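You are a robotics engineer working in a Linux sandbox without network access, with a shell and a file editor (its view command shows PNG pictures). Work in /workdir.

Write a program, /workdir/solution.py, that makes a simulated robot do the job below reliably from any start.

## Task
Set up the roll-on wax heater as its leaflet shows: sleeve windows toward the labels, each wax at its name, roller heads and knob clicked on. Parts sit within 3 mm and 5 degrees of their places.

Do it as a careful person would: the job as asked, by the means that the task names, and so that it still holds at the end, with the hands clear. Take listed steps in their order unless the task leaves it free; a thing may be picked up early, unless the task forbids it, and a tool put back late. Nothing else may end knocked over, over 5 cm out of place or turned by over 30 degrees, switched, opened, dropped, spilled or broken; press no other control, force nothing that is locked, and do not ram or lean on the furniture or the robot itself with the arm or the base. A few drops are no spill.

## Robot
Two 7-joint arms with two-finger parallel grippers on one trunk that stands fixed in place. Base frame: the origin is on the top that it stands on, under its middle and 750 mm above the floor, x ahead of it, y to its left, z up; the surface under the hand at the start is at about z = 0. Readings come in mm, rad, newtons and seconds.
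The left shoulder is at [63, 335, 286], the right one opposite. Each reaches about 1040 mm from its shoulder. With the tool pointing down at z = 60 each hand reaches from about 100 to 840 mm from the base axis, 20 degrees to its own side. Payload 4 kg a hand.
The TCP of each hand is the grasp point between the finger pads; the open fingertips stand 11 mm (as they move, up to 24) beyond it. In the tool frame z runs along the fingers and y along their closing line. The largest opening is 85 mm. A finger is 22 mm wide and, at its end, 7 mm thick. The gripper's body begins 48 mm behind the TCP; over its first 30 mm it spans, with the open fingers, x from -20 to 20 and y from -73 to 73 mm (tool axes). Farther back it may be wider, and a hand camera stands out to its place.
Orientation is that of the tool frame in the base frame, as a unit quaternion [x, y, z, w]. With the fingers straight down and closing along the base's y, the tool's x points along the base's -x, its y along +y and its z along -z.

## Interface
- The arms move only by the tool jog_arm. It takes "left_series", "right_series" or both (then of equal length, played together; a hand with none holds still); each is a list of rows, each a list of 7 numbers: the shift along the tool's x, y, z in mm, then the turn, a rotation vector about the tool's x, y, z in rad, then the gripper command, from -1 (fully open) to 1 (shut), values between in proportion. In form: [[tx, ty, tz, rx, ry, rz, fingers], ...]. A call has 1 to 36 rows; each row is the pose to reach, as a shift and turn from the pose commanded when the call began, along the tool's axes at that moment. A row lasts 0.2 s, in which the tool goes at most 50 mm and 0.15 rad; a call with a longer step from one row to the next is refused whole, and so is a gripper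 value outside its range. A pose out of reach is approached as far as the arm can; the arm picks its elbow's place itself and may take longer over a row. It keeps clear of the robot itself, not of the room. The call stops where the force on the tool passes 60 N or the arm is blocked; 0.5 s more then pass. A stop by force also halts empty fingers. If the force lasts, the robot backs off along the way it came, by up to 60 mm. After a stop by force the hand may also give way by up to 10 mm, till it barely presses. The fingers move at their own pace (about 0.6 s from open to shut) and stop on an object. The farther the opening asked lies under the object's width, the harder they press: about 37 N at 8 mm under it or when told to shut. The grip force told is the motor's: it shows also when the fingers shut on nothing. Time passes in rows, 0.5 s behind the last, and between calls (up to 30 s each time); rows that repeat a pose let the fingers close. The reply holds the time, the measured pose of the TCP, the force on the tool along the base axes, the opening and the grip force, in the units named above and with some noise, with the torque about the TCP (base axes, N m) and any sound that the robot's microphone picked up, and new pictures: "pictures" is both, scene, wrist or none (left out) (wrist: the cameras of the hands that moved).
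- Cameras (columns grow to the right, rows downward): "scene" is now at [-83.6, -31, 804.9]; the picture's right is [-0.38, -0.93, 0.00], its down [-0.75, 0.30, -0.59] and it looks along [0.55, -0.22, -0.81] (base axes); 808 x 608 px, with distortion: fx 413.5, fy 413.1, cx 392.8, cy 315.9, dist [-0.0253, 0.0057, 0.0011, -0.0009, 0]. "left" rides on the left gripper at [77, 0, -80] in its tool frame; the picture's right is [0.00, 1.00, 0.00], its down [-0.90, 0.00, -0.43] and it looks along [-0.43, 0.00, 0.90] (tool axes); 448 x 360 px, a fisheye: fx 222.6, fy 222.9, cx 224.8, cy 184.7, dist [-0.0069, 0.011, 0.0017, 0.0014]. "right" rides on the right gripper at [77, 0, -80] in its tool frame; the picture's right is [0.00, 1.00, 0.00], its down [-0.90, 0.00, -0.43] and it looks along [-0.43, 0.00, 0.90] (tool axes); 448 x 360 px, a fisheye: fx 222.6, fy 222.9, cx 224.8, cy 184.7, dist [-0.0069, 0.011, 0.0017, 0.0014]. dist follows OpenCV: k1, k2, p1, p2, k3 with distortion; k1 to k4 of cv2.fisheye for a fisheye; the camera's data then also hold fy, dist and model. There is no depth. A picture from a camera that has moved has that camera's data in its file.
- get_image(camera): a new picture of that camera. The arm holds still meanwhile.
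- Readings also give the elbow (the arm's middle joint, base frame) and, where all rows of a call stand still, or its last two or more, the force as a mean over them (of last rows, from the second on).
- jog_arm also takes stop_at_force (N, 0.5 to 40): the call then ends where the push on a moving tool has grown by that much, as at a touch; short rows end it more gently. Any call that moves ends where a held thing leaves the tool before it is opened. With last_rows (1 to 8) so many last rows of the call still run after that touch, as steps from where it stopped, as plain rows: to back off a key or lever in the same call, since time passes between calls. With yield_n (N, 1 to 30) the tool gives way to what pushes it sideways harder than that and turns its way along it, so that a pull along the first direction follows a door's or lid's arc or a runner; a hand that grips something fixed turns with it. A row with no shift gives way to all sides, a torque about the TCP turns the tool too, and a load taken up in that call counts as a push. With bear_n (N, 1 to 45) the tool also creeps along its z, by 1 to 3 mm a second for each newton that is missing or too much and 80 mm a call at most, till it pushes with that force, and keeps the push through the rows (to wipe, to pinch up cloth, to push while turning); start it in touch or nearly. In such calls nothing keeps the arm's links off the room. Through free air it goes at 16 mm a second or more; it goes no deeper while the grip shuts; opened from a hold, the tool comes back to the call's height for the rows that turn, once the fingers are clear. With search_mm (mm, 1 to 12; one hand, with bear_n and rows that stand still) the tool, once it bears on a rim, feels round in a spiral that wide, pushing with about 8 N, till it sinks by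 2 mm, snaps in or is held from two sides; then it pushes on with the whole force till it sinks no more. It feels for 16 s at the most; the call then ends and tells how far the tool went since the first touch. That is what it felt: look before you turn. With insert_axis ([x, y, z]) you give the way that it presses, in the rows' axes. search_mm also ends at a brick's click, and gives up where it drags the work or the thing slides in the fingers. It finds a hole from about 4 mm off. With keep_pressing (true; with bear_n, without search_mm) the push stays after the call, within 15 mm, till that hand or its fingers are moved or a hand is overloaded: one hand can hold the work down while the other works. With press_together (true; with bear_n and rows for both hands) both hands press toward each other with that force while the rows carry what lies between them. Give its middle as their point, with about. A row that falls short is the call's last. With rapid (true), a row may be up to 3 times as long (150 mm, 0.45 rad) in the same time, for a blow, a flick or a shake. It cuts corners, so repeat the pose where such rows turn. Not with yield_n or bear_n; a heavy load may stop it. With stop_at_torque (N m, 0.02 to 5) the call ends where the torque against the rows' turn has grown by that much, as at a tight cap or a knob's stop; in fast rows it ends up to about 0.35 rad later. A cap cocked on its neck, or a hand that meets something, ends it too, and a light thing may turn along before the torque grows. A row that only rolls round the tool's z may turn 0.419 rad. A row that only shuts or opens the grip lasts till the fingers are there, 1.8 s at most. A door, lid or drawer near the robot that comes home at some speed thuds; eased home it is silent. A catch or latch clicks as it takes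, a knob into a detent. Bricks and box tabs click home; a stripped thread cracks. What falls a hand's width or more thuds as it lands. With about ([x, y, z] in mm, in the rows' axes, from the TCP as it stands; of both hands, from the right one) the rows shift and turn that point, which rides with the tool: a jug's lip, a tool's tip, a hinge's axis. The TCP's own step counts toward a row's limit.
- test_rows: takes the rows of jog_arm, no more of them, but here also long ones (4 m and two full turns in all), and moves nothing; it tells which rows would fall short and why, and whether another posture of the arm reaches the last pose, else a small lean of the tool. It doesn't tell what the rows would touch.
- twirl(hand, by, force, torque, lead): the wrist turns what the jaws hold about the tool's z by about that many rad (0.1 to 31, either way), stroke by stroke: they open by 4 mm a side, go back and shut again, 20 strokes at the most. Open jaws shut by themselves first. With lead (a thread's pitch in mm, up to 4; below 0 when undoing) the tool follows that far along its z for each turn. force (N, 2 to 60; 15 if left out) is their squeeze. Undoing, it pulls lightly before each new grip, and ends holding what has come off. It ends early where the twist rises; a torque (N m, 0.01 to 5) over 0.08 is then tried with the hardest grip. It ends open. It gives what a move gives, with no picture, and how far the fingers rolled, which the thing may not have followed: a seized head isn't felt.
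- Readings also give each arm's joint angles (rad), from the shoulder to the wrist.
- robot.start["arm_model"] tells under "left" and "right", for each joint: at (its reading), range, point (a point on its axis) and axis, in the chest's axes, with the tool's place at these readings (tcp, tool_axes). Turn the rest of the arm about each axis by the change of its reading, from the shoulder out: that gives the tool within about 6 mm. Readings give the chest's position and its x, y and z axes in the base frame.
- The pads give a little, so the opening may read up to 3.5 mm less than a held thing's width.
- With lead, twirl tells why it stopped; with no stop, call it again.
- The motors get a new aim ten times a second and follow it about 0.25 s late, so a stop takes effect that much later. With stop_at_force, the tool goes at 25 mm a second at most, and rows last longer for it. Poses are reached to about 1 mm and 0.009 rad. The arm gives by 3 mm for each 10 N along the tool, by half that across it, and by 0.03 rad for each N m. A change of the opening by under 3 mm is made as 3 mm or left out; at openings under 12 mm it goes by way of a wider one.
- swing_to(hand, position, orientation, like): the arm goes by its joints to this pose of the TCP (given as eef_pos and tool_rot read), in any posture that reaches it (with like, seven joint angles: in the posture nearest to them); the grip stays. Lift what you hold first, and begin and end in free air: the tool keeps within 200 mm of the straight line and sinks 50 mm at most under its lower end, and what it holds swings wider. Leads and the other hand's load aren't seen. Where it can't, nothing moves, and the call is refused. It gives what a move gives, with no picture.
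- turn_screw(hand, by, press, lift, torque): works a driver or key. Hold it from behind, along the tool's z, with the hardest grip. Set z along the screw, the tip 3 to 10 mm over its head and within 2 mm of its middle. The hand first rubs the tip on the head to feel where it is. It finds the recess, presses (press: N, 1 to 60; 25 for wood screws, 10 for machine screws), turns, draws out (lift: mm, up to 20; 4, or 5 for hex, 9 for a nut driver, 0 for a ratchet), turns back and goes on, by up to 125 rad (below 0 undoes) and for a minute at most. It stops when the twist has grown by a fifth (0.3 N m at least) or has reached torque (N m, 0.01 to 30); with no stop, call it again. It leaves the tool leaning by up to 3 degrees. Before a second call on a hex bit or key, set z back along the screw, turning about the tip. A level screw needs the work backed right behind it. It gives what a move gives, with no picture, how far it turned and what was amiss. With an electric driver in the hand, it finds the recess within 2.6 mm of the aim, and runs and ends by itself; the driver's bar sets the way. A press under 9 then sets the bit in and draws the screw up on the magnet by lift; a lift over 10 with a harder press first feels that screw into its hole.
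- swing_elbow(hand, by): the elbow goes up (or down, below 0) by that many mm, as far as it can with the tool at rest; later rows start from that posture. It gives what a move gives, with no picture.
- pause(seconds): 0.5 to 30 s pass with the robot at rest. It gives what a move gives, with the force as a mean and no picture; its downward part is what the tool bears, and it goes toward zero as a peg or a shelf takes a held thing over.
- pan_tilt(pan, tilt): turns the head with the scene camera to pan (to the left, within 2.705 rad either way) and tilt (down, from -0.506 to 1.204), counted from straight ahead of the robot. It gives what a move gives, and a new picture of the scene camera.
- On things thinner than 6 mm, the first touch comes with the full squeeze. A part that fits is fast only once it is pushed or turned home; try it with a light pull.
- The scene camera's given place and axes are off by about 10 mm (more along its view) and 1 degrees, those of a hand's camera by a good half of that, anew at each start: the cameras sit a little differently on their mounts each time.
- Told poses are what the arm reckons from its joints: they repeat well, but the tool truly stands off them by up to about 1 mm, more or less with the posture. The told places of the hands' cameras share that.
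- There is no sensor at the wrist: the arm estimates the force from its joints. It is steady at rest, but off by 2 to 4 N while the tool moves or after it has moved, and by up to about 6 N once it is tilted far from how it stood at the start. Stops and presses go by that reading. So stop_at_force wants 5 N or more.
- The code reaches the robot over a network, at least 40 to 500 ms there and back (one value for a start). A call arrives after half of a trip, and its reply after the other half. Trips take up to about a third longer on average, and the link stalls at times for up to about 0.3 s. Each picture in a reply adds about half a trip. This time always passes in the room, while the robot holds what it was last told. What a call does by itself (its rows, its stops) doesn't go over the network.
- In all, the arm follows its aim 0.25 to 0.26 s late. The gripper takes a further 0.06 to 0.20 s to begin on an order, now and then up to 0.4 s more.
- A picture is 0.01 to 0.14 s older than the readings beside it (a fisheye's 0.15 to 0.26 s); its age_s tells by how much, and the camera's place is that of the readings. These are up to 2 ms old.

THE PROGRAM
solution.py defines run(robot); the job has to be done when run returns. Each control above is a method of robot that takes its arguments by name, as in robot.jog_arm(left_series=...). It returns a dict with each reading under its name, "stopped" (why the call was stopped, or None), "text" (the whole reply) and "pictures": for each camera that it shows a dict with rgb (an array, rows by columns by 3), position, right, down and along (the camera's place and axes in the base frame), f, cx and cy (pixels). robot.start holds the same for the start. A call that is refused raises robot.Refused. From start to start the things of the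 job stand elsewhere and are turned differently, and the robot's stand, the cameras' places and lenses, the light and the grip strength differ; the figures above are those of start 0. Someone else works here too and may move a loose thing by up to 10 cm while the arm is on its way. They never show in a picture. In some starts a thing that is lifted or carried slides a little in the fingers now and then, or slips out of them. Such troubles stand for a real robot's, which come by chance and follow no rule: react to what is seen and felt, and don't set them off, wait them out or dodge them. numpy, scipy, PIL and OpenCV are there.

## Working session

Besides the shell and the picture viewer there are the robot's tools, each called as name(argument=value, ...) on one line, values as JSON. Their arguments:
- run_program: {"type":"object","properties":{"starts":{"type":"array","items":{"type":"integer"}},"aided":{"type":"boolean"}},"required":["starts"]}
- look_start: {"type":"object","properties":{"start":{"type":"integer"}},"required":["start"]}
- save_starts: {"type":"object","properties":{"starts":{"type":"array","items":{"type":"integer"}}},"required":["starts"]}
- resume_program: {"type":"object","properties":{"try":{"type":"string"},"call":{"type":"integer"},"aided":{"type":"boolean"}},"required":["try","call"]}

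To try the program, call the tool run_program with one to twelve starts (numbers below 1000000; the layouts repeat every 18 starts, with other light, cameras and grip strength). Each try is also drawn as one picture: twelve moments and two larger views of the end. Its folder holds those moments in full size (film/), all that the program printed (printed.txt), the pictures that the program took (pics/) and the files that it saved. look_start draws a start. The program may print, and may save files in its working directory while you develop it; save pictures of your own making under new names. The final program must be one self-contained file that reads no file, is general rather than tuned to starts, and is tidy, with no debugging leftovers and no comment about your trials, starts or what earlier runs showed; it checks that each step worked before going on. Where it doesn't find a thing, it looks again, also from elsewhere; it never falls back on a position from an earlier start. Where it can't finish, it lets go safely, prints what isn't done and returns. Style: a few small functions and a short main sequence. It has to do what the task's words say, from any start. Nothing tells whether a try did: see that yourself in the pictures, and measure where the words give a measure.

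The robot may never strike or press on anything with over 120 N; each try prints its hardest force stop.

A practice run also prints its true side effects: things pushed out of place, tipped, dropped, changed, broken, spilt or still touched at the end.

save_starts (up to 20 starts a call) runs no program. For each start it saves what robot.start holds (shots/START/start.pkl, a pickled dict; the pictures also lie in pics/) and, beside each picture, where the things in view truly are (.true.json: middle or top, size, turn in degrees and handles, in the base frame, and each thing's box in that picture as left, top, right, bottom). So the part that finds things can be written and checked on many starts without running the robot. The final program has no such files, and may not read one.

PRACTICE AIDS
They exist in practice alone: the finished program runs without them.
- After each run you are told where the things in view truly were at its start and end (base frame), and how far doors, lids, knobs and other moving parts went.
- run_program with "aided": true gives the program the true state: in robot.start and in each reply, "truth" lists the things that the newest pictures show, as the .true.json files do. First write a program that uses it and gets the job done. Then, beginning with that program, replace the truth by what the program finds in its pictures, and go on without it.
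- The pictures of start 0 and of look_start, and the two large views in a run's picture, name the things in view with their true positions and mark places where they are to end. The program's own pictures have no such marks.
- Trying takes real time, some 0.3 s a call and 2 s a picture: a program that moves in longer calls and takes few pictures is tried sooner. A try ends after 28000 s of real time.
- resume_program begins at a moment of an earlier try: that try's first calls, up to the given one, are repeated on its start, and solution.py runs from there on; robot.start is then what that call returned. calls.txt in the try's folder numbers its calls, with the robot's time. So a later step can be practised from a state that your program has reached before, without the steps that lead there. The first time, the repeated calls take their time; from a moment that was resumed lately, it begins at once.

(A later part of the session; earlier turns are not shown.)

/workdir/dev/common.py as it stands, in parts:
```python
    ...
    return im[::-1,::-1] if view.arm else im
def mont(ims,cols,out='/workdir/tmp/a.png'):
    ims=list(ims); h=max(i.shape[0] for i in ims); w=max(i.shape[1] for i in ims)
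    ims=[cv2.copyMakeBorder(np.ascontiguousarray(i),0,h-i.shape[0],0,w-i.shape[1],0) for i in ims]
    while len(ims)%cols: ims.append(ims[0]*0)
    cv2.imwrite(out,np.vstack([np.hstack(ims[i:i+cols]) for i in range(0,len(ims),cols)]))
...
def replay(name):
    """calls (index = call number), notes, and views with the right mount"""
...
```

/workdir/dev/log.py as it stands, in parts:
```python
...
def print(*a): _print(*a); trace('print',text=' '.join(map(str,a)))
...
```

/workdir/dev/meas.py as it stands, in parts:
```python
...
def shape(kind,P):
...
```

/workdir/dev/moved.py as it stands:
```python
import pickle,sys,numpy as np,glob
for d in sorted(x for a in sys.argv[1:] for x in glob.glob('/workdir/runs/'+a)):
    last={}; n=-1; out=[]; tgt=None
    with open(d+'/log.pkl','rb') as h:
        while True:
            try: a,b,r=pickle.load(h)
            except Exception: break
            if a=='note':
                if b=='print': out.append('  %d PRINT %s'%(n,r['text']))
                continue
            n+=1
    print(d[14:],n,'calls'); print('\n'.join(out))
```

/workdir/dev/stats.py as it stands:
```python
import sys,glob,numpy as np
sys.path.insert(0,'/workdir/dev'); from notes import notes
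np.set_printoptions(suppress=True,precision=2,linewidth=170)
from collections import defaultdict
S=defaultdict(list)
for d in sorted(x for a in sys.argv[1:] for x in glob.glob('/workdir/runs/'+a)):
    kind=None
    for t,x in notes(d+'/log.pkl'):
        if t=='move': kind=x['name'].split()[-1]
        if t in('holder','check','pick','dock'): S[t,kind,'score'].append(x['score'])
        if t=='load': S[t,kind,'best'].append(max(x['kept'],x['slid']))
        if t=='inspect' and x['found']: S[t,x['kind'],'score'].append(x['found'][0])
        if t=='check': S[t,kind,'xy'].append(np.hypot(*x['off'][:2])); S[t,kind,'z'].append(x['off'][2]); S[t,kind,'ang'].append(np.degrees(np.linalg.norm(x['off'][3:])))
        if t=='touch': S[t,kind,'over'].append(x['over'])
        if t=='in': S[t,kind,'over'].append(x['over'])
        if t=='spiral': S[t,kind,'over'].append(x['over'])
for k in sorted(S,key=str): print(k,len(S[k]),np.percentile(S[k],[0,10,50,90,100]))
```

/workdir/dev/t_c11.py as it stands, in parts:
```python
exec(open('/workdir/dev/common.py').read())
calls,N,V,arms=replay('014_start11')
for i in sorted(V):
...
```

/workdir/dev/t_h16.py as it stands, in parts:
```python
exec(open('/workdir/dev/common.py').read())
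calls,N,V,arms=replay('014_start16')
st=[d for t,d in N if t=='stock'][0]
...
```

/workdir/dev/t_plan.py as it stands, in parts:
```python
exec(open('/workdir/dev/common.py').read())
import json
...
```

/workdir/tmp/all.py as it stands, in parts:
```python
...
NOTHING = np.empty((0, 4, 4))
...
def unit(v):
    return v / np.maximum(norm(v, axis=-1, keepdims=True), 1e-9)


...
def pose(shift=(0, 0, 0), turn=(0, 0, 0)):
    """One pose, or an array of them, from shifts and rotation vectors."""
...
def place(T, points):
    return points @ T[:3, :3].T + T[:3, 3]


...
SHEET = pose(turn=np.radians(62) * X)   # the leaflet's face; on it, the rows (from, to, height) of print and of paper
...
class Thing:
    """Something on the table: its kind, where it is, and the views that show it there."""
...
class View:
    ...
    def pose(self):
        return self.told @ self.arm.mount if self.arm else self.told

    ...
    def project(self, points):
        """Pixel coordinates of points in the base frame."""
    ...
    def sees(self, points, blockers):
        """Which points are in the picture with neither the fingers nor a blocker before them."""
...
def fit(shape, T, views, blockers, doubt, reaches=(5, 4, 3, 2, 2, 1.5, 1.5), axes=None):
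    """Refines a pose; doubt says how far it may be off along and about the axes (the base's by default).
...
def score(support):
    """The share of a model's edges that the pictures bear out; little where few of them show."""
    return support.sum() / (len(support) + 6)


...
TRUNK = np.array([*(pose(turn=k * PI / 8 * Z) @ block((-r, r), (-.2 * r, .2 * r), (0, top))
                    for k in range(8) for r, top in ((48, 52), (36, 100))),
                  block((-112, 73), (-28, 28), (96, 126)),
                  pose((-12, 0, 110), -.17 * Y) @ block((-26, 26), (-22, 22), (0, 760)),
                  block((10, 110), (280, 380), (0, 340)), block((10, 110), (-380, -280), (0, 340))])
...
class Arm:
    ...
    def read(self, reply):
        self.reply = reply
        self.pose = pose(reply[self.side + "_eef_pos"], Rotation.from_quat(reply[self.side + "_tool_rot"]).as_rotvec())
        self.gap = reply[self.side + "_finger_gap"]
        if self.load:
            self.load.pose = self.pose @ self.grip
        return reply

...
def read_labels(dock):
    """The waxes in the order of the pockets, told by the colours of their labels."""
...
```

```bash
cd /workdir && cat > dev/t_k.py <<'EOF'
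exec(open('/workdir/dev/common.py').read())
calls,N,V,arms=replay('014_start11')
st=[d for t,d in N if t=='stock'][0]
L=[p for k,s,p in st['things'] if k=='leaflet'][0]
# rectify leaflet from best view
best=None
g=np.stack(np.meshgrid(np.arange(-210,210,.4),np.arange(300,0,-.4)),-1); P=place(L@SHEET,np.dstack([g,np.zeros(g.shape[:2])]))
c=place(L@SHEET,np.array([-100,220,0.]))
cand=[(norm(v.pose[:3,3]-c)/max(.05,unit(v.pose[:3,3]-c)@(L@SHEET)[:3,2]),i) for i,v in V.items() if v.arm and v.sees(P[::60,::60].reshape(-1,3)[:100],NOTHING).mean()>.8]
cand.sort(); print(cand[:5])
im=cv2.remap(V[cand[0][1]].picture['rgb'][...,::-1],np.float32(V[cand[0][1]].project(P)),None,cv2.INTER_CUBIC)
ks=[]
for t,d in N:
    if t=='inspect' and d['kind']=='knob' or t=='check' and not ks[1:]:
        v=V[max(i for i in V if i<=d['call'])]; tr=[x for x in v.truth if 'knob' in x['name']][0]; print(tr)
        u=v.project(np.array(tr['centre'])).round().astype(int); ks.append(cv2.resize(v.picture['rgb'][u[1]-35:u[1]+35,u[0]-35:u[0]+35,::-1],None,fx=5,fy=5,interpolation=cv2.INTER_CUBIC))
k=np.hstack(ks[:3]); k=cv2.copyMakeBorder(k,0,0,0,im.shape[1]-k.shape[1],0)
cv2.imwrite('tmp/a.png',np.vstack([im,k]))
EOF
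python3 dev/t_k.py; ls start0 start0/pics; ls tmp | head -50
```

```text
[]
start0:
pics

start0/pics:
000_left.json
000_left.png
000_right.json
000_right.png
000_scene.json
000_scene.png
a.png
all.py
b.png
c.png
g0.png
g1.png
g2.png
g3.png
g4.png
meas.pkl
mem.txt
o1.5.txt
o1.txt
o2.txt
p1
p1.txt
p2
p2.txt
t.pyTraceback (most recent call last):
  File "/workdir/dev/t_k.py", line 11, in <module>
    im=cv2.remap(V[cand[0][1]].picture['rgb'][...,::-1],np.float32(V[cand[0][1]].project(P)),None,cv2.INTER_CUBIC)
                   ~~~~^^^
IndexError: list index out of range
```

View /workdir/tmp/a.png

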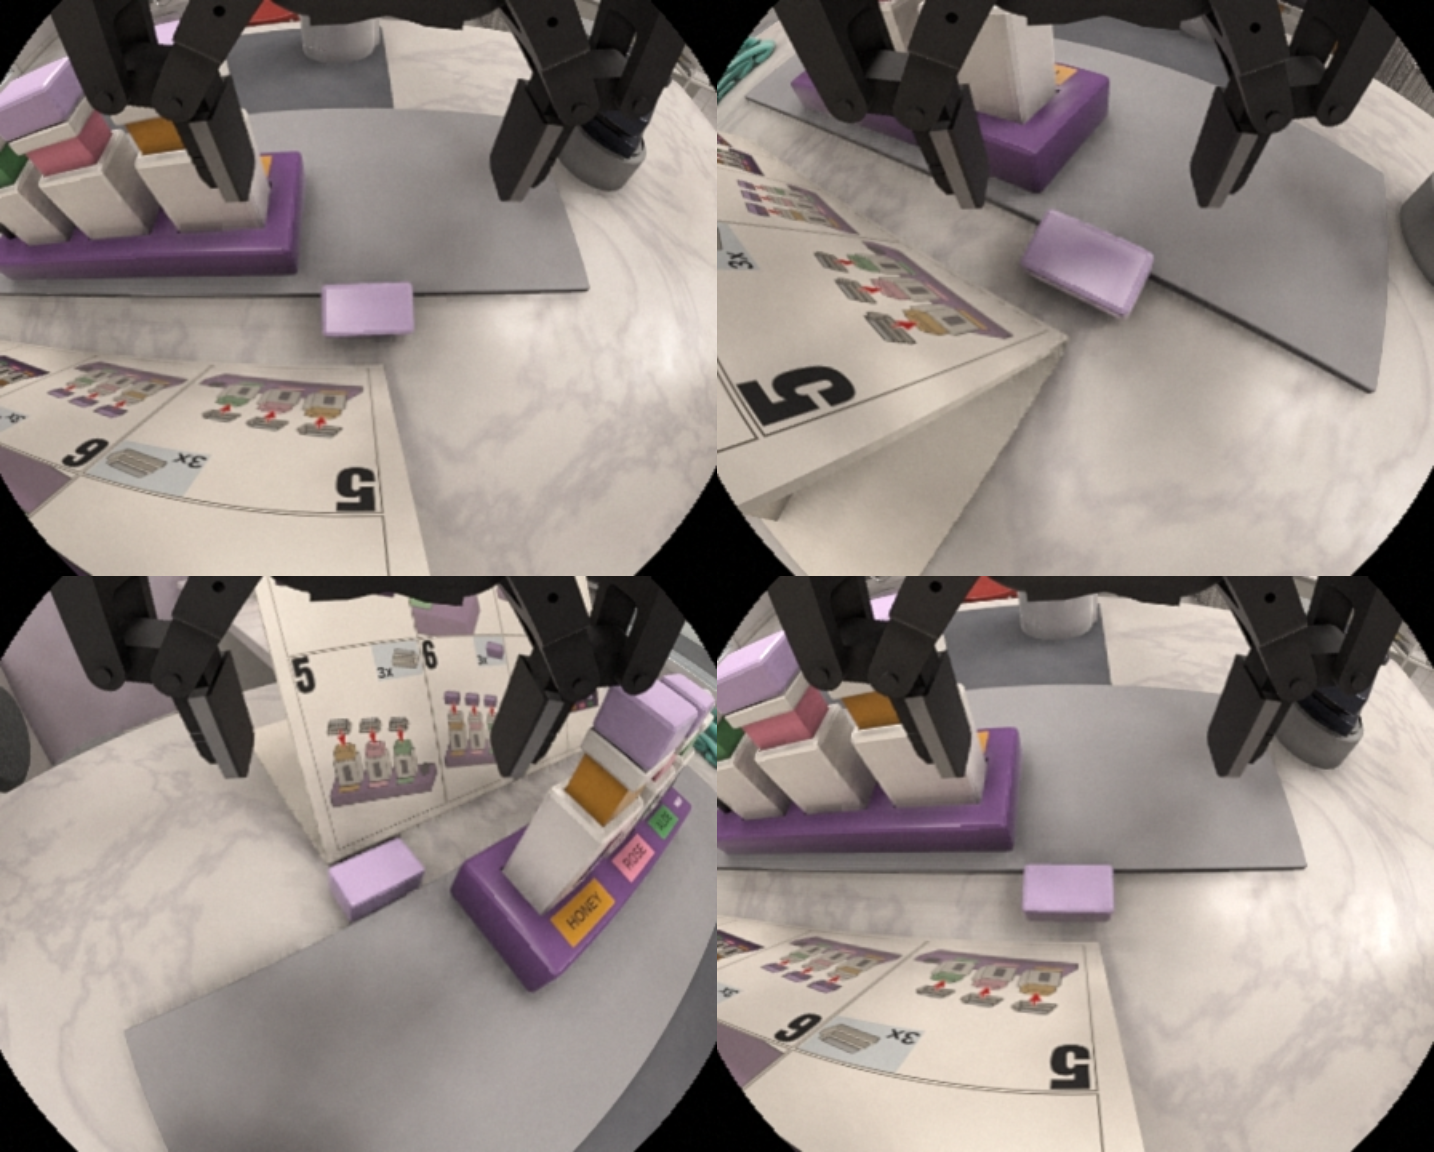

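```bash
cd /workdir && sed -i 's/\[:100\],NOTHING).mean()>.8/,NOTHING).mean()>.55 and v.sees(c[None],NOTHING)[0]/' dev/t_k.py && python3 dev/t_k.py
```

```text
[(np.float64(282.93177712532656), 189), (np.float64(316.2857816404183), 8), (np.float64(322.3398114821381), 287), (np.float64(327.7930324988855), 391), (np.float64(349.3269961883798), 323)]
{'name': 'heat knob', 'centre': [139.0, -182.0, 18.0], 'size': [30.0, 30.0, 19.0], 'yaw': -128.0, 'tilt': 0, 'foot_top_z': [8.0, 27.0]}
{'name': 'heat knob', 'centre': [484.0, -334.0, 54.0], 'size': [30.0, 30.0, 19.0], 'yaw': 32.0, 'tilt': 0, 'foot_top_z': [44.0, 63.0]}
```

View /workdir/tmp/a.png

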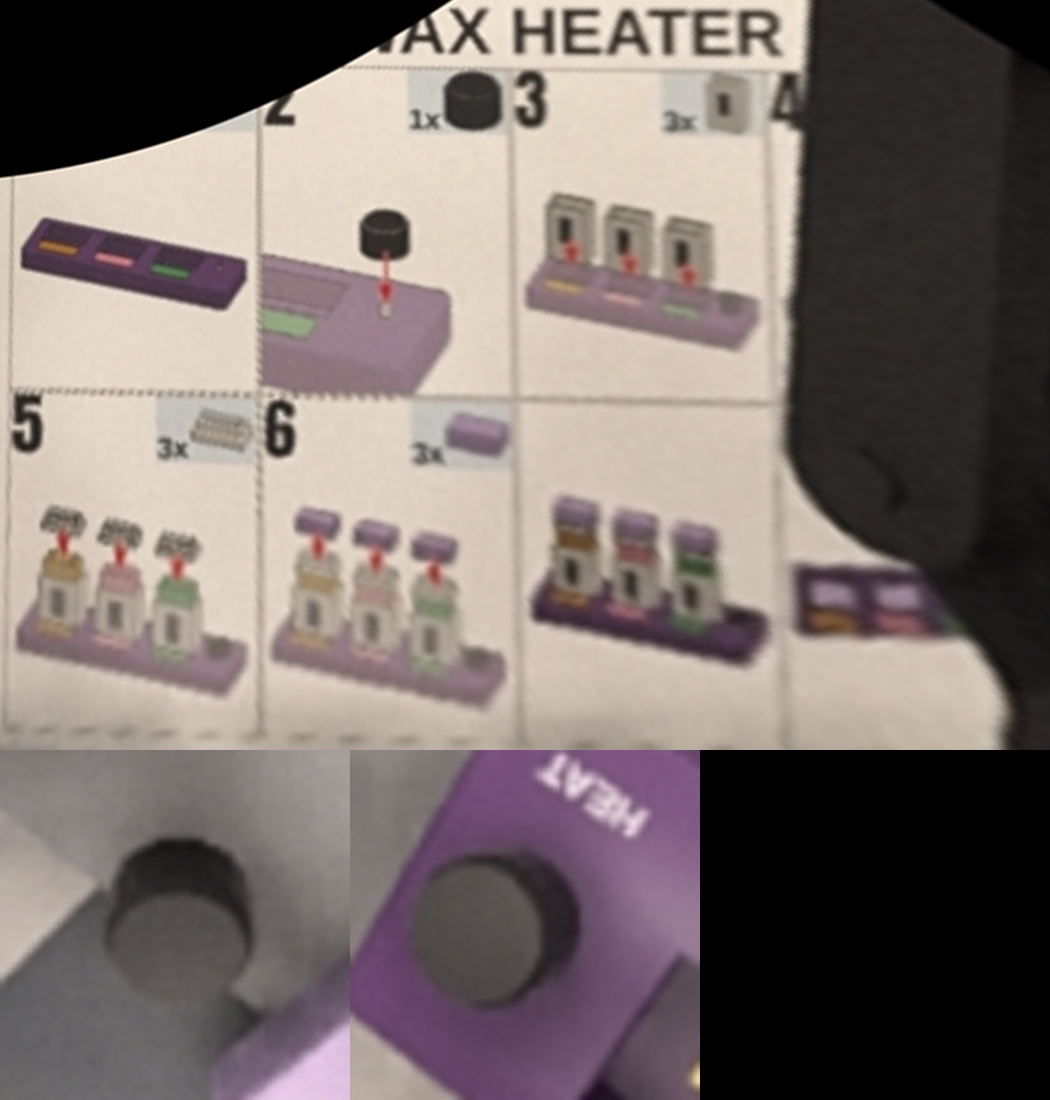

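View /workdir/start0/pics/000_scene.png

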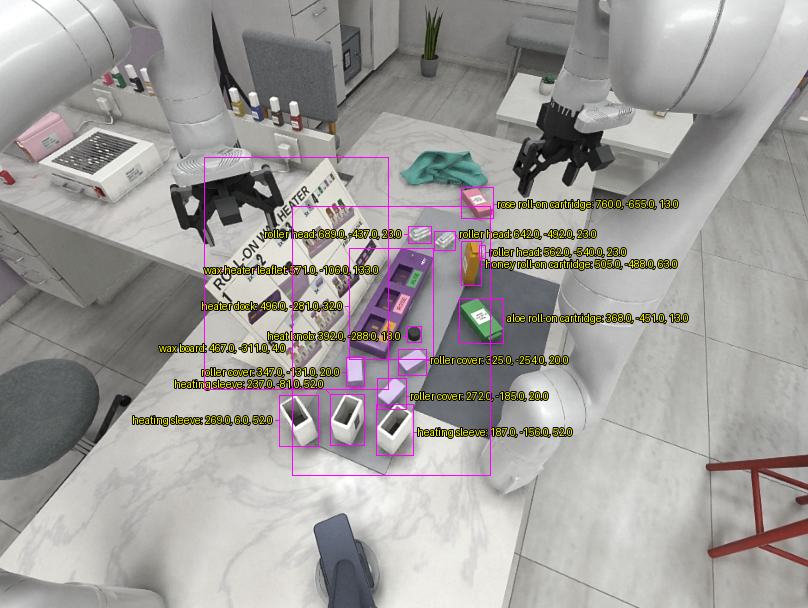

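```bash
cd /workdir; python3 - <<'EOF'
exec(open('/workdir/dev/common.py').read())
for r in ('014_start5','014_start16','014_start10'):
    calls,N,V,arms=replay(r)
    st=[d for t,d in N if t=='stock'][0]; c=st['call']
    d=Thing('dock',st['things'][0][2],[v for i,v in V.items() if i<=c and v.arm]); print(r,read_labels(d), score(fit(d.shape,d.pose,d.views,TRUNK,(1,1,1,.01,.01,.01),(1.5,))[1]),st['things'][0][1])
EOF
free -m
```

```text
014_start5 ('honey', 'rose', 'aloe') 0.7780717091280039 0.7905706951617267
014_start16 ('honey', 'rose', 'aloe') 0.793150310776794 0.8037379066986283
014_start10 ('honey', 'rose', 'aloe') 0.8070543908402152 0.761667346432248
               total        used        free      shared  buff/cache   available
Mem:            3984         498        3098          13         613        3485
Swap:              0           0           0
```

run_program(starts=[1,4,6,7,8,13,15,16], aided=true)

```text
start 1: the program ran to its end; ended at 1025 s after 406 calls; force stops 0; side effects: none; picture: runs/015_start1/film.png
truly, at the start (base frame, mm): heater dock middle [428.0, -215.0, 32.0], turned -46.0 degrees; heating sleeve middle [55.0, -162.0, 44.0], turned -24.0 degrees; honey roll-on cartridge middle [687.0, -399.0, 63.0], turned 122.0 degrees; roller cover middle [190.0, -140.0, 20.0], turned -46.0 degrees; heating sleeve middle [199.0, -47.0, 52.0], turned 54.0 degrees; rose roll-on cartridge middle [611.0, -529.0, 63.0], turned -78.0 degrees; roller cover middle [263.0, -100.0, 20.0], turned -129.0 degrees; heating sleeve middle [219.0, 61.0, 52.0], turned -168.0 degrees; aloe roll-on cartridge middle [352.0, -427.0, 17.0], turned 159.0 degrees; roller cover middle [290.0, -42.0, 20.0], turned -46.0 degrees;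 roller head middle [474.0, -403.0, 23.0], turned -43.0 degrees; roller head middle [548.0, -406.0, 23.0], turned -46.0 degrees; roller head middle [598.0, -357.0, 23.0], turned -46.0 degrees; heat knob middle [312.0, -275.0, 18.0], turned -15.0 degrees; wax heater leaflet middle [514.0, -26.0, 133.0], turned -49.0 degrees; wax board middle [398.0, -245.0, 4.0], turned -46.0 degrees
truly, at the end (base frame, mm): heater dock middle [427.0, -216.0, 32.0], turned -46.0 degrees; heating sleeve middle [479.0, -257.0, 68.0], turned -46.0 degrees; honey roll-on cartridge middle [361.0, -134.0, 89.0], turned -46.0 degrees; roller cover middle [360.0, -134.0, 160.0], turned -45.0 degrees; heating sleeve middle [420.0, -196.0, 68.0], turned -46.0 degrees; rose roll-on cartridge middle [420.0, -195.0, 89.0], turned -46.0 degrees; roller cover middle [479.0, -256.0, 160.0], turned 134.0 degrees; heating sleeve middle [361.0, -134.0, 68.0], turned -46.0 degrees; aloe roll-on cartridge middle [479.0, -257.0, 89.0], turned -46.0 degrees; roller cover middle [420.0, -195.0, 160.0], turned -46.0 degrees; roller head middle [479.0, -257.0, 150.0], turned -47.0 degrees; roller head middle [420.0, -195.0, 150.0], turned -46.0 degrees; roller head middle [361.0, -134.0, 151.0], turned 135.0 degrees; heat knob middle [519.0, -305.0, 54.0], turned -141.0 degrees
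The heater is set up.

start 4: the program ran to its end; ended at 1253 s after 462 calls; force stops 0; side effects: none; picture: runs/015_start4/film.png
truly, at the start (base frame, mm): heater dock middle [451.0, -212.0, 32.0], turned -48.0 degrees; heating sleeve middle [58.0, -147.0, 44.0], turned 157.0 degrees; honey roll-on cartridge middle [477.0, -378.0, 63.0], turned 45.0 degrees; roller cover middle [211.0, -106.0, 20.0], turned -141.0 degrees; heating sleeve middle [139.0, 28.0, 52.0], turned -152.0 degrees; rose roll-on cartridge middle [425.0, -612.0, 55.0], turned 136.0 degrees; roller cover middle [313.0, -244.0, 20.0], turned -72.0 degrees; heating sleeve middle [205.0, 83.0, 52.0], turned -4.0 degrees; aloe roll-on cartridge middle [680.0, -431.0, 63.0], turned 126.0 degrees; roller cover middle [308.0, -63.0, 20.0], turned -124.0 degrees; roller head middle [378.0, -349.0, 23.0], turned -62.0 degrees; roller head middle [548.0, -400.0, 23.0], turned -45.0 degrees; roller head middle [622.0, -338.0, 23.0], turned 174.0 degrees; heat knob middle [221.0, -186.0, 18.0], turned -69.0 degrees; wax heater leaflet middle [527.0, -38.0, 133.0], turned -44.0 degrees; wax board middle [396.0, -240.0, 4.0], turned -45.0 degrees
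truly, at the end (base frame, mm): heater dock middle [452.0, -212.0, 32.0], turned -48.0 degrees; heating sleeve middle [501.0, -255.0, 68.0], turned -49.0 degrees; honey roll-on cartridge middle [388.0, -128.0, 89.0], turned -49.0 degrees; roller cover middle [388.0, -127.0, 160.0], turned -49.0 degrees; heating sleeve middle [388.0, -128.0, 68.0], turned -49.0 degrees; rose roll-on cartridge middle [445.0, -191.0, 89.0], turned 131.0 degrees; roller cover middle [444.0, -191.0, 160.0], turned -49.0 degrees; heating sleeve middle [445.0, -191.0, 68.0], turned -49.0 degrees; aloe roll-on cartridge middle [501.0, -254.0, 89.0], turned 131.0 degrees; roller cover middle [501.0, -254.0, 160.0], turned 131.0 degrees; roller head middle [445.0, -191.0, 150.0], turned -49.0 degrees; roller head middle [501.0, -254.0, 151.0], turned -49.0 degrees; roller head middle [388.0, -128.0, 150.0], turned -49.0 degrees; heat knob middle [540.0, -305.0, 54.0], turned -51.0 degrees
honey sleeve: the sleeve slipped out of the fingers
The heater is set up.

start 6: the program ran to its end; ended at 1162 s after 479 calls; force stops 0; side effects: none; picture: runs/015_start6/film.png
truly, at the start (base frame, mm): heater dock middle [426.0, -211.0, 32.0], turned -45.0 degrees; heating sleeve middle [127.0, -99.0, 52.0], turned 56.0 degrees; honey roll-on cartridge middle [707.0, -448.0, 63.0], turned 102.0 degrees; roller cover middle [353.0, -315.0, 20.0], turned -151.0 degrees; heating sleeve middle [127.0, -1.0, 52.0], turned 50.0 degrees; rose roll-on cartridge middle [554.0, -489.0, 63.0], turned 7.0 degrees; roller cover middle [297.0, -252.0, 20.0], turned 135.0 degrees; heating sleeve middle [306.0, 39.0, 48.0], turned -167.0 degrees; aloe roll-on cartridge middle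 [619.0, -423.0, 63.0], turned 133.0 degrees; roller cover middle [333.0, -26.0, 19.0], turned 52.0 degrees; roller head middle [430.0, -387.0, 23.0], turned 150.0 degrees; roller head middle [548.0, -399.0, 23.0], turned -45.0 degrees; roller head middle [598.0, -350.0, 23.0], turned -45.0 degrees; heat knob middle [216.0, -210.0, 16.0], turned -47.0 degrees; wax heater leaflet middle [603.0, -124.0, 133.0], turned -48.0 degrees; wax board middle [396.0, -240.0, 4.0], turned -45.0 degrees
truly, at the end (base frame, mm): heater dock middle [427.0, -210.0, 32.0], turned -45.0 degrees; heating sleeve middle [418.0, -191.0, 68.0], turned -45.0 degrees; honey roll-on cartridge middle [358.0, -131.0, 89.0], turned -45.0 degrees; roller cover middle [358.0, -132.0, 160.0], turned 135.0 degrees; heating sleeve middle [478.0, -251.0, 68.0], turned -45.0 degrees; rose roll-on cartridge middle [418.0, -191.0, 89.0], turned -45.0 degrees; roller cover middle [418.0, -190.0, 160.0], turned -45.0 degrees; heating sleeve middle [358.0, -131.0, 68.0], turned -45.0 degrees; aloe roll-on cartridge middle [477.0, -251.0, 89.0], turned 135.0 degrees; roller cover middle [477.0, -250.0, 160.0], turned -46.0 degrees; roller head middle [358.0, -131.0, 150.0], turned -45.0 degrees; roller head middle [477.0, -251.0, 150.0], turned -46.0 degrees; roller head middle [418.0, -191.0, 150.0], turned -45.0 degrees; heat knob middle [520.0, -298.0, 54.0], turned 125.0 degrees
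The heater is set up.

start 7: the program ran to its end; ended at 2308 s after 754 calls; force stops 0; side effects: none; picture: runs/015_start7/film.png
truly, at the start (base frame, mm): heater dock middle [355.0, -281.0, 32.0], turned -45.0 degrees; heating sleeve middle [54.0, -157.0, 52.0], turned -15.0 degrees; honey roll-on cartridge middle [603.0, -453.0, 63.0], turned 149.0 degrees; roller cover middle [117.0, -209.0, 20.0], turned -45.0 degrees; heating sleeve middle [85.0, -89.0, 52.0], turned 122.0 degrees; rose roll-on cartridge middle [379.0, -668.0, 55.0], turned -105.0 degrees; roller cover middle [166.0, -159.0, 20.0], turned -45.0 degrees; heating sleeve middle [180.0, 30.0, 47.0], turned -10.0 degrees; aloe roll-on cartridge middle [592.0, -673.0, 13.0], turned 10.0 degrees; roller cover middle [216.0, -110.0, 20.0], turned -45.0 degrees; roller head middle [368.0, -511.0, 20.0], turned 142.0 degrees; roller head middle [477.0, -470.0, 23.0], turned -45.0 degrees; roller head middle [527.0, -421.0, 23.0], turned -45.0 degrees; heat knob middle [158.0, -255.0, 18.0], turned 0.0 degrees; wax heater leaflet middle [505.0, -156.0, 133.0], turned -51.0 degrees; wax board middle [325.0, -311.0, 4.0], turned -45.0 degrees
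truly, at the end (base frame, mm): heater dock middle [355.0, -281.0, 32.0], turned -45.0 degrees; heating sleeve middle [54.0, -157.0, 52.0], turned -15.0 degrees; honey roll-on cartridge middle [603.0, -453.0, 63.0], turned 149.0 degrees; roller cover middle [117.0, -209.0, 20.0], turned -45.0 degrees; heating sleeve middle [85.0, -89.0, 52.0], turned 122.0 degrees; rose roll-on cartridge middle [379.0, -668.0, 55.0], turned -105.0 degrees; roller cover middle [166.0, -159.0, 20.0], turned -45.0 degrees; heating sleeve middle [180.0, 30.0, 47.0], turned -10.0 degrees; aloe roll-on cartridge middle [592.0, -673.0, 13.0], turned 10.0 degrees; roller cover middle [216.0, -110.0, 20.0], turned -45.0 degrees; roller head middle [368.0, -511.0, 20.0], turned 142.0 degrees; roller head middle [477.0, -470.0, 23.0], turned -45.0 degrees; roller head middle [527.0, -421.0, 23.0], turned -45.0 degrees; heat knob middle [399.0, -307.0, 41.0], turned -106.0 degrees
knob: the knob does not show in its seat as it should
knob: no knob is to be seen
knob: no knob is to be seen
knob: no knob is to be seen
knob: the right arm fell short of its aim
knob: no knob is to be seen
knob: the right arm fell short of its aim
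knob: no knob is to be seen
knob: no knob is to be seen
knob: no knob is to be seen
knob: no knob is to be seen
knob: no knob is to be seen
knob: no knob is to be seen
knob: no knob is to be seen
Stopped: the knob could not be seated
Not done: knob, aloe sleeve, honey sleeve, rose sleeve, aloe cartridge, honey cartridge, rose cartridge, aloe roller head, honey roller head, rose roller head, aloe cover, honey cover, rose cover

start 8: the program ran to its end; ended at 408 s after 158 calls; force stops 0; side effects: none; picture: runs/015_start8/film.png
truly, at the start (base frame, mm): heater dock middle [355.0, -281.0, 32.0], turned -45.0 degrees; heating sleeve middle [-5.0, -229.0, 44.0], turned 10.0 degrees; honey roll-on cartridge middle [684.0, -587.0, 25.0], turned -62.0 degrees; roller cover middle [249.0, -337.0, 20.0], turned 18.0 degrees; heating sleeve middle [58.0, -103.0, 52.0], turned 72.0 degrees; rose roll-on cartridge middle [401.0, -638.0, 25.0], turned -149.0 degrees; roller cover middle [173.0, -124.0, 20.0], turned 90.0 degrees; heating sleeve middle [105.0, 22.0, 51.0], turned 77.0 degrees; aloe roll-on cartridge middle [281.0, -504.0, 13.0], turned 106.0 degrees; roller cover middle [260.0, -107.0, 20.0], turned -135.0 degrees; roller head middle [428.0, -520.0, 23.0], turned -45.0 degrees; roller head middle [477.0, -470.0, 23.0], turned -45.0 degrees; roller head middle [527.0, -421.0, 23.0], turned -45.0 degrees; heat knob middle [183.0, -298.0, 18.0], turned -111.0 degrees; wax heater leaflet middle [502.0, -149.0, 133.0], turned -44.0 degrees; practice nail stick middle [670.0, 62.0, 4.0], turned -125.0 degrees
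truly, at the end (base frame, mm): heater dock middle [355.0, -281.0, 32.0], turned -45.0 degrees; heating sleeve middle [-5.0, -229.0, 44.0], turned 10.0 degrees; honey roll-on cartridge middle [684.0, -587.0, 25.0], turned -62.0 degrees; roller cover middle [249.0, -337.0, 20.0], turned 18.0 degrees; heating sleeve middle [286.0, -202.0, 68.0], turned -45.0 degrees; rose roll-on cartridge middle [401.0, -638.0, 25.0], turned -149.0 degrees; roller cover middle [173.0, -124.0, 20.0], turned 90.0 degrees; heating sleeve middle [346.0, -261.0, 68.0], turned -45.0 degrees; aloe roll-on cartridge middle [281.0, -504.0, 13.0], turned 106.0 degrees; roller cover middle [260.0, -107.0, 20.0], turned -135.0 degrees; roller head middle [428.0, -520.0, 23.0], turned -45.0 degrees; roller head middle [477.0, -470.0, 23.0], turned -45.0 degrees; roller head middle [527.0, -421.0, 23.0], turned -45.0 degrees; heat knob middle [448.0, -369.0, 54.0], turned 25.0 degrees
aloe sleeve: the right arm fell short of its aim
aloe sleeve: the right arm fell short of its aim
aloe sleeve: the right arm fell short of its aim
aloe sleeve: the right arm fell short of its aim
aloe sleeve: the right arm fell short of its aim
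aloe sleeve: the right arm fell short of its aim
aloe sleeve: the right arm fell short of its aim
aloe sleeve: the right arm fell short of its aim
aloe sleeve: the right arm fell short of its aim
aloe sleeve: the right arm fell short of its aim
aloe sleeve: the right arm fell short of its aim
aloe sleeve: the right arm fell short of its aim
aloe sleeve: the right arm fell short of its aim
aloe sleeve: the right arm fell short of its aim
aloe sleeve: the right arm fell short of its aim
Stopped: the aloe sleeve could not be seated
Not done: aloe sleeve, honey cartridge, rose cartridge, aloe cartridge, honey roller head, rose roller head, aloe roller head, honey cover, rose cover, aloe cover

start 13: the program ran to its end; ended at 1193 s after 482 calls; force stops 0; side effects: none; picture: runs/015_start13/film.png
truly, at the start (base frame, mm): heater dock middle [467.0, -262.0, 32.0], turned -46.0 degrees; heating sleeve middle [162.0, -128.0, 52.0], turned -73.0 degrees; honey roll-on cartridge middle [830.0, -451.0, 13.0], turned 120.0 degrees; roller cover middle [230.0, -185.0, 20.0], turned -46.0 degrees; heating sleeve middle [229.0, -68.0, 52.0], turned 102.0 degrees; rose roll-on cartridge middle [475.0, -585.0, 55.0], turned -52.0 degrees; roller cover middle [424.0, -392.0, 20.0], turned -41.0 degrees; heating sleeve middle [395.0, 99.0, 44.0], turned 105.0 degrees; aloe roll-on cartridge middle [653.0, -488.0, 63.0], turned 4.0 degrees; roller cover middle [318.0, -107.0, 20.0], turned -36.0 degrees; roller head middle [536.0, -501.0, 23.0], turned -46.0 degrees; roller head middle [586.0, -453.0, 23.0], turned -46.0 degrees; roller head middle [636.0, -404.0, 23.0], turned -46.0 degrees; heat knob middle [379.0, -317.0, 18.0], turned -94.0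 degrees; wax heater leaflet middle [614.0, -138.0, 133.0], turned -48.0 degrees; wax board middle [436.0, -291.0, 4.0], turned -46.0 degrees
truly, at the end (base frame, mm): heater dock middle [468.0, -262.0, 32.0], turned -46.0 degrees; heating sleeve middle [519.0, -303.0, 68.0], turned -46.0 degrees; honey roll-on cartridge middle [400.0, -181.0, 89.0], turned 133.0 degrees; roller cover middle [519.0, -303.0, 160.0], turned -45.0 degrees; heating sleeve middle [460.0, -242.0, 68.0], turned -46.0 degrees; rose roll-on cartridge middle [460.0, -242.0, 89.0], turned -46.0 degrees; roller cover middle [401.0, -181.0, 160.0], turned -47.0 degrees; heating sleeve middle [400.0, -181.0, 68.0], turned -46.0 degrees; aloe roll-on cartridge middle [519.0, -303.0, 89.0], turned -46.0 degrees; roller cover middle [461.0, -242.0, 160.0], turned 134.0 degrees; roller head middle [460.0, -242.0, 151.0], turned -46.0 degrees; roller head middle [519.0, -303.0, 151.0], turned -46.0 degrees; roller head middle [400.0, -181.0, 151.0], turned -47.0 degrees; heat knob middle [559.0, -351.0, 54.0], turned -171.0 degrees
honey roller head: the head is not where it was
The heater is set up.

start 15: the program ran to its end; ended at 2936 s after 1113 calls; force stops 0; side effects: none; picture: runs/015_start15/film.png
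truly, at the start (base frame, mm): heater dock middle [461.0, -246.0, 32.0], turned -45.0 degrees; heating sleeve middle [136.0, -154.0, 49.0], turned 54.0 degrees; honey roll-on cartridge middle [436.0, -384.0, 63.0], turned 76.0 degrees; roller cover middle [354.0, -357.0, 18.0], turned -152.0 degrees; heating sleeve middle [173.0, -38.0, 52.0], turned -164.0 degrees; rose roll-on cartridge middle [476.0, -590.0, 55.0], turned -114.0 degrees; roller cover middle [229.0, -157.0, 20.0], turned -73.0 degrees; heating sleeve middle [296.0, 52.0, 47.0], turned 106.0 degrees; aloe roll-on cartridge middle [716.0, -526.0, 63.0], turned -18.0 degrees; roller cover middle [353.0, -73.0, 20.0], turned -155.0 degrees; roller head middle [534.0, -484.0, 23.0], turned -45.0 degrees; roller head middle [571.0, -429.0, 23.0], turned 30.0 degrees; roller head middle [689.0, -409.0, 23.0], turned 48.0 degrees; heat knob middle [251.0, -248.0, 15.0], turned -166.0 degrees; wax heater leaflet middle [604.0, -103.0, 133.0], turned -45.0 degrees; wax board middle [431.0, -276.0, 4.0], turned -45.0 degrees
truly, at the end (base frame, mm): heater dock middle [467.0, -246.0, 32.0], turned -45.0 degrees; heating sleeve middle [519.0, -286.0, 68.0], turned -45.0 degrees; honey roll-on cartridge middle [397.0, -166.0, 89.0], turned -45.0 degrees; roller cover middle [398.0, -166.0, 160.0], turned -45.0 degrees; heating sleeve middle [397.0, -166.0, 68.0], turned -45.0 degrees; rose roll-on cartridge middle [459.0, -226.0, 89.0], turned -45.0 degrees; roller cover middle [459.0, -225.0, 160.0], turned -46.0 degrees; heating sleeve middle [459.0, -226.0, 68.0], turned -45.0 degrees; aloe roll-on cartridge middle [520.0, -286.0, 89.0], turned -45.0 degrees; roller cover middle [598.0, -504.0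, 20.0], turned -105.0 degrees; roller head middle [520.0, -286.0, 150.0], turned -46.0 degrees; roller head middle [459.0, -226.0, 150.0], turned -46.0 degrees; roller head middle [397.0, -166.0, 150.0], turned -45.0 degrees; heat knob middle [561.0, -333.0, 54.0], turned 131.0 degrees
honey sleeve: the sleeve slipped out of the fingers
aloe cover: the aloe cover does not go in
aloe cover: the aloe cover does not go in
aloe cover: the aloe cover does not go in
aloe cover: the aloe cover does not go in
aloe cover: the cover slipped out of the fingers
aloe cover: the aloe cover does not go in
aloe cover: the aloe cover does not go in
aloe cover: the aloe cover does not go in
aloe cover: the aloe cover does not go in
aloe cover: the aloe cover does not go in
aloe cover: the aloe cover does not go in
aloe cover: the cover slipped out of the fingers
aloe cover: the aloe cover does not go in
aloe cover: the cover slipped out of the fingers
aloe cover: the aloe cover does not go in
Stopped: the aloe cover could not be seated
Not done: aloe cover

start 16: the program ran to its end; ended at 2525 s after 792 calls; force stops 0; side effects: none; picture: runs/015_start16/film.png
truly, at the start (base frame, mm): heater dock middle [508.0, -289.0, 32.0], turned 140.0 degrees; heating sleeve middle [193.0, -151.0, 52.0], turned 153.0 degrees; honey roll-on cartridge middle [755.0, -373.0, 15.0], turned -11.0 degrees; roller cover middle [258.0, -209.0, 20.0], turned -45.0 degrees; heating sleeve middle [237.0, -81.0, 52.0], turned -45.0 degrees; rose roll-on cartridge middle [519.0, -598.0, 55.0], turned -103.0 degrees; roller cover middle [392.0, -341.0, 20.0], turned 77.0 degrees; heating sleeve middle [350.0, 119.0, 44.0], turned 27.0 degrees; aloe roll-on cartridge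 middle [798.0, -514.0, 63.0], turned 34.0 degrees; roller cover middle [375.0, -100.0, 20.0], turned -163.0 degrees; roller head middle [537.0, -491.0, 23.0], turned -138.0 degrees; roller head middle [634.0, -498.0, 23.0], turned -137.0 degrees; roller head middle [668.0, -421.0, 23.0], turned -45.0 degrees; heat knob middle [315.0, -238.0, 18.0], turned -118.0 degrees; wax heater leaflet middle [640.0, -138.0, 133.0], turned -45.0 degrees; wax board middle [467.0, -311.0, 4.0], turned -45.0 degrees
truly, at the end (base frame, mm): heater dock middle [509.0, -289.0, 32.0], turned 140.0 degrees; heating sleeve middle [495.0, -426.0, 52.0], turned -135.0 degrees; honey roll-on cartridge middle [585.0, -363.0, 89.0], turned 140.0 degrees; roller cover middle [258.0, -209.0, 20.0], turned -45.0 degrees; heating sleeve middle [585.0, -363.0, 68.0], turned 140.0 degrees; rose roll-on cartridge middle [520.0, -309.0, 89.0], turned -40.0 degrees; roller cover middle [392.0, -341.0, 20.0], turned 77.0 degrees; heating sleeve middle [520.0, -309.0, 68.0], turned 140.0 degrees; aloe roll-on cartridge middle [495.0, -426.0, 84.0], turned 45.0 degrees; roller cover middle [375.0, -100.0, 20.0], turned -163.0 degrees; roller head middle [537.0, -491.0, 23.0], turned -138.0 degrees; roller head middle [634.0, -498.0, 23.0], turned -137.0 degrees; roller head middle [669.0, -421.0, 23.0], turned -45.0 degrees; heat knob middle [409.0, -210.0, 54.0], turned -58.0 degrees
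aloe cartridge: the aloe cartridge does not go in
aloe cartridge: no aloe is to be seen
aloe cartridge: no aloe is to be seen
aloe cartridge: no aloe is to be seen
aloe cartridge: no aloe is to be seen
aloe cartridge: no aloe is to be seen
aloe cartridge: no aloe is to be seen
aloe cartridge: no aloe is to be seen
aloe cartridge: no aloe is to be seen
aloe cartridge: no aloe is to be seen
aloe cartridge: no aloe is to be seen
aloe cartridge: no aloe is to be seen
aloe cartridge: no aloe is to be seen
aloe cartridge: no aloe is to be seen
aloe cartridge: no aloe is to be seen
Stopped: the aloe cartridge could not be seated
Not done: aloe cartridge, honey roller head, rose roller head, aloe roller head, honey cover, rose cover, aloe cover
```

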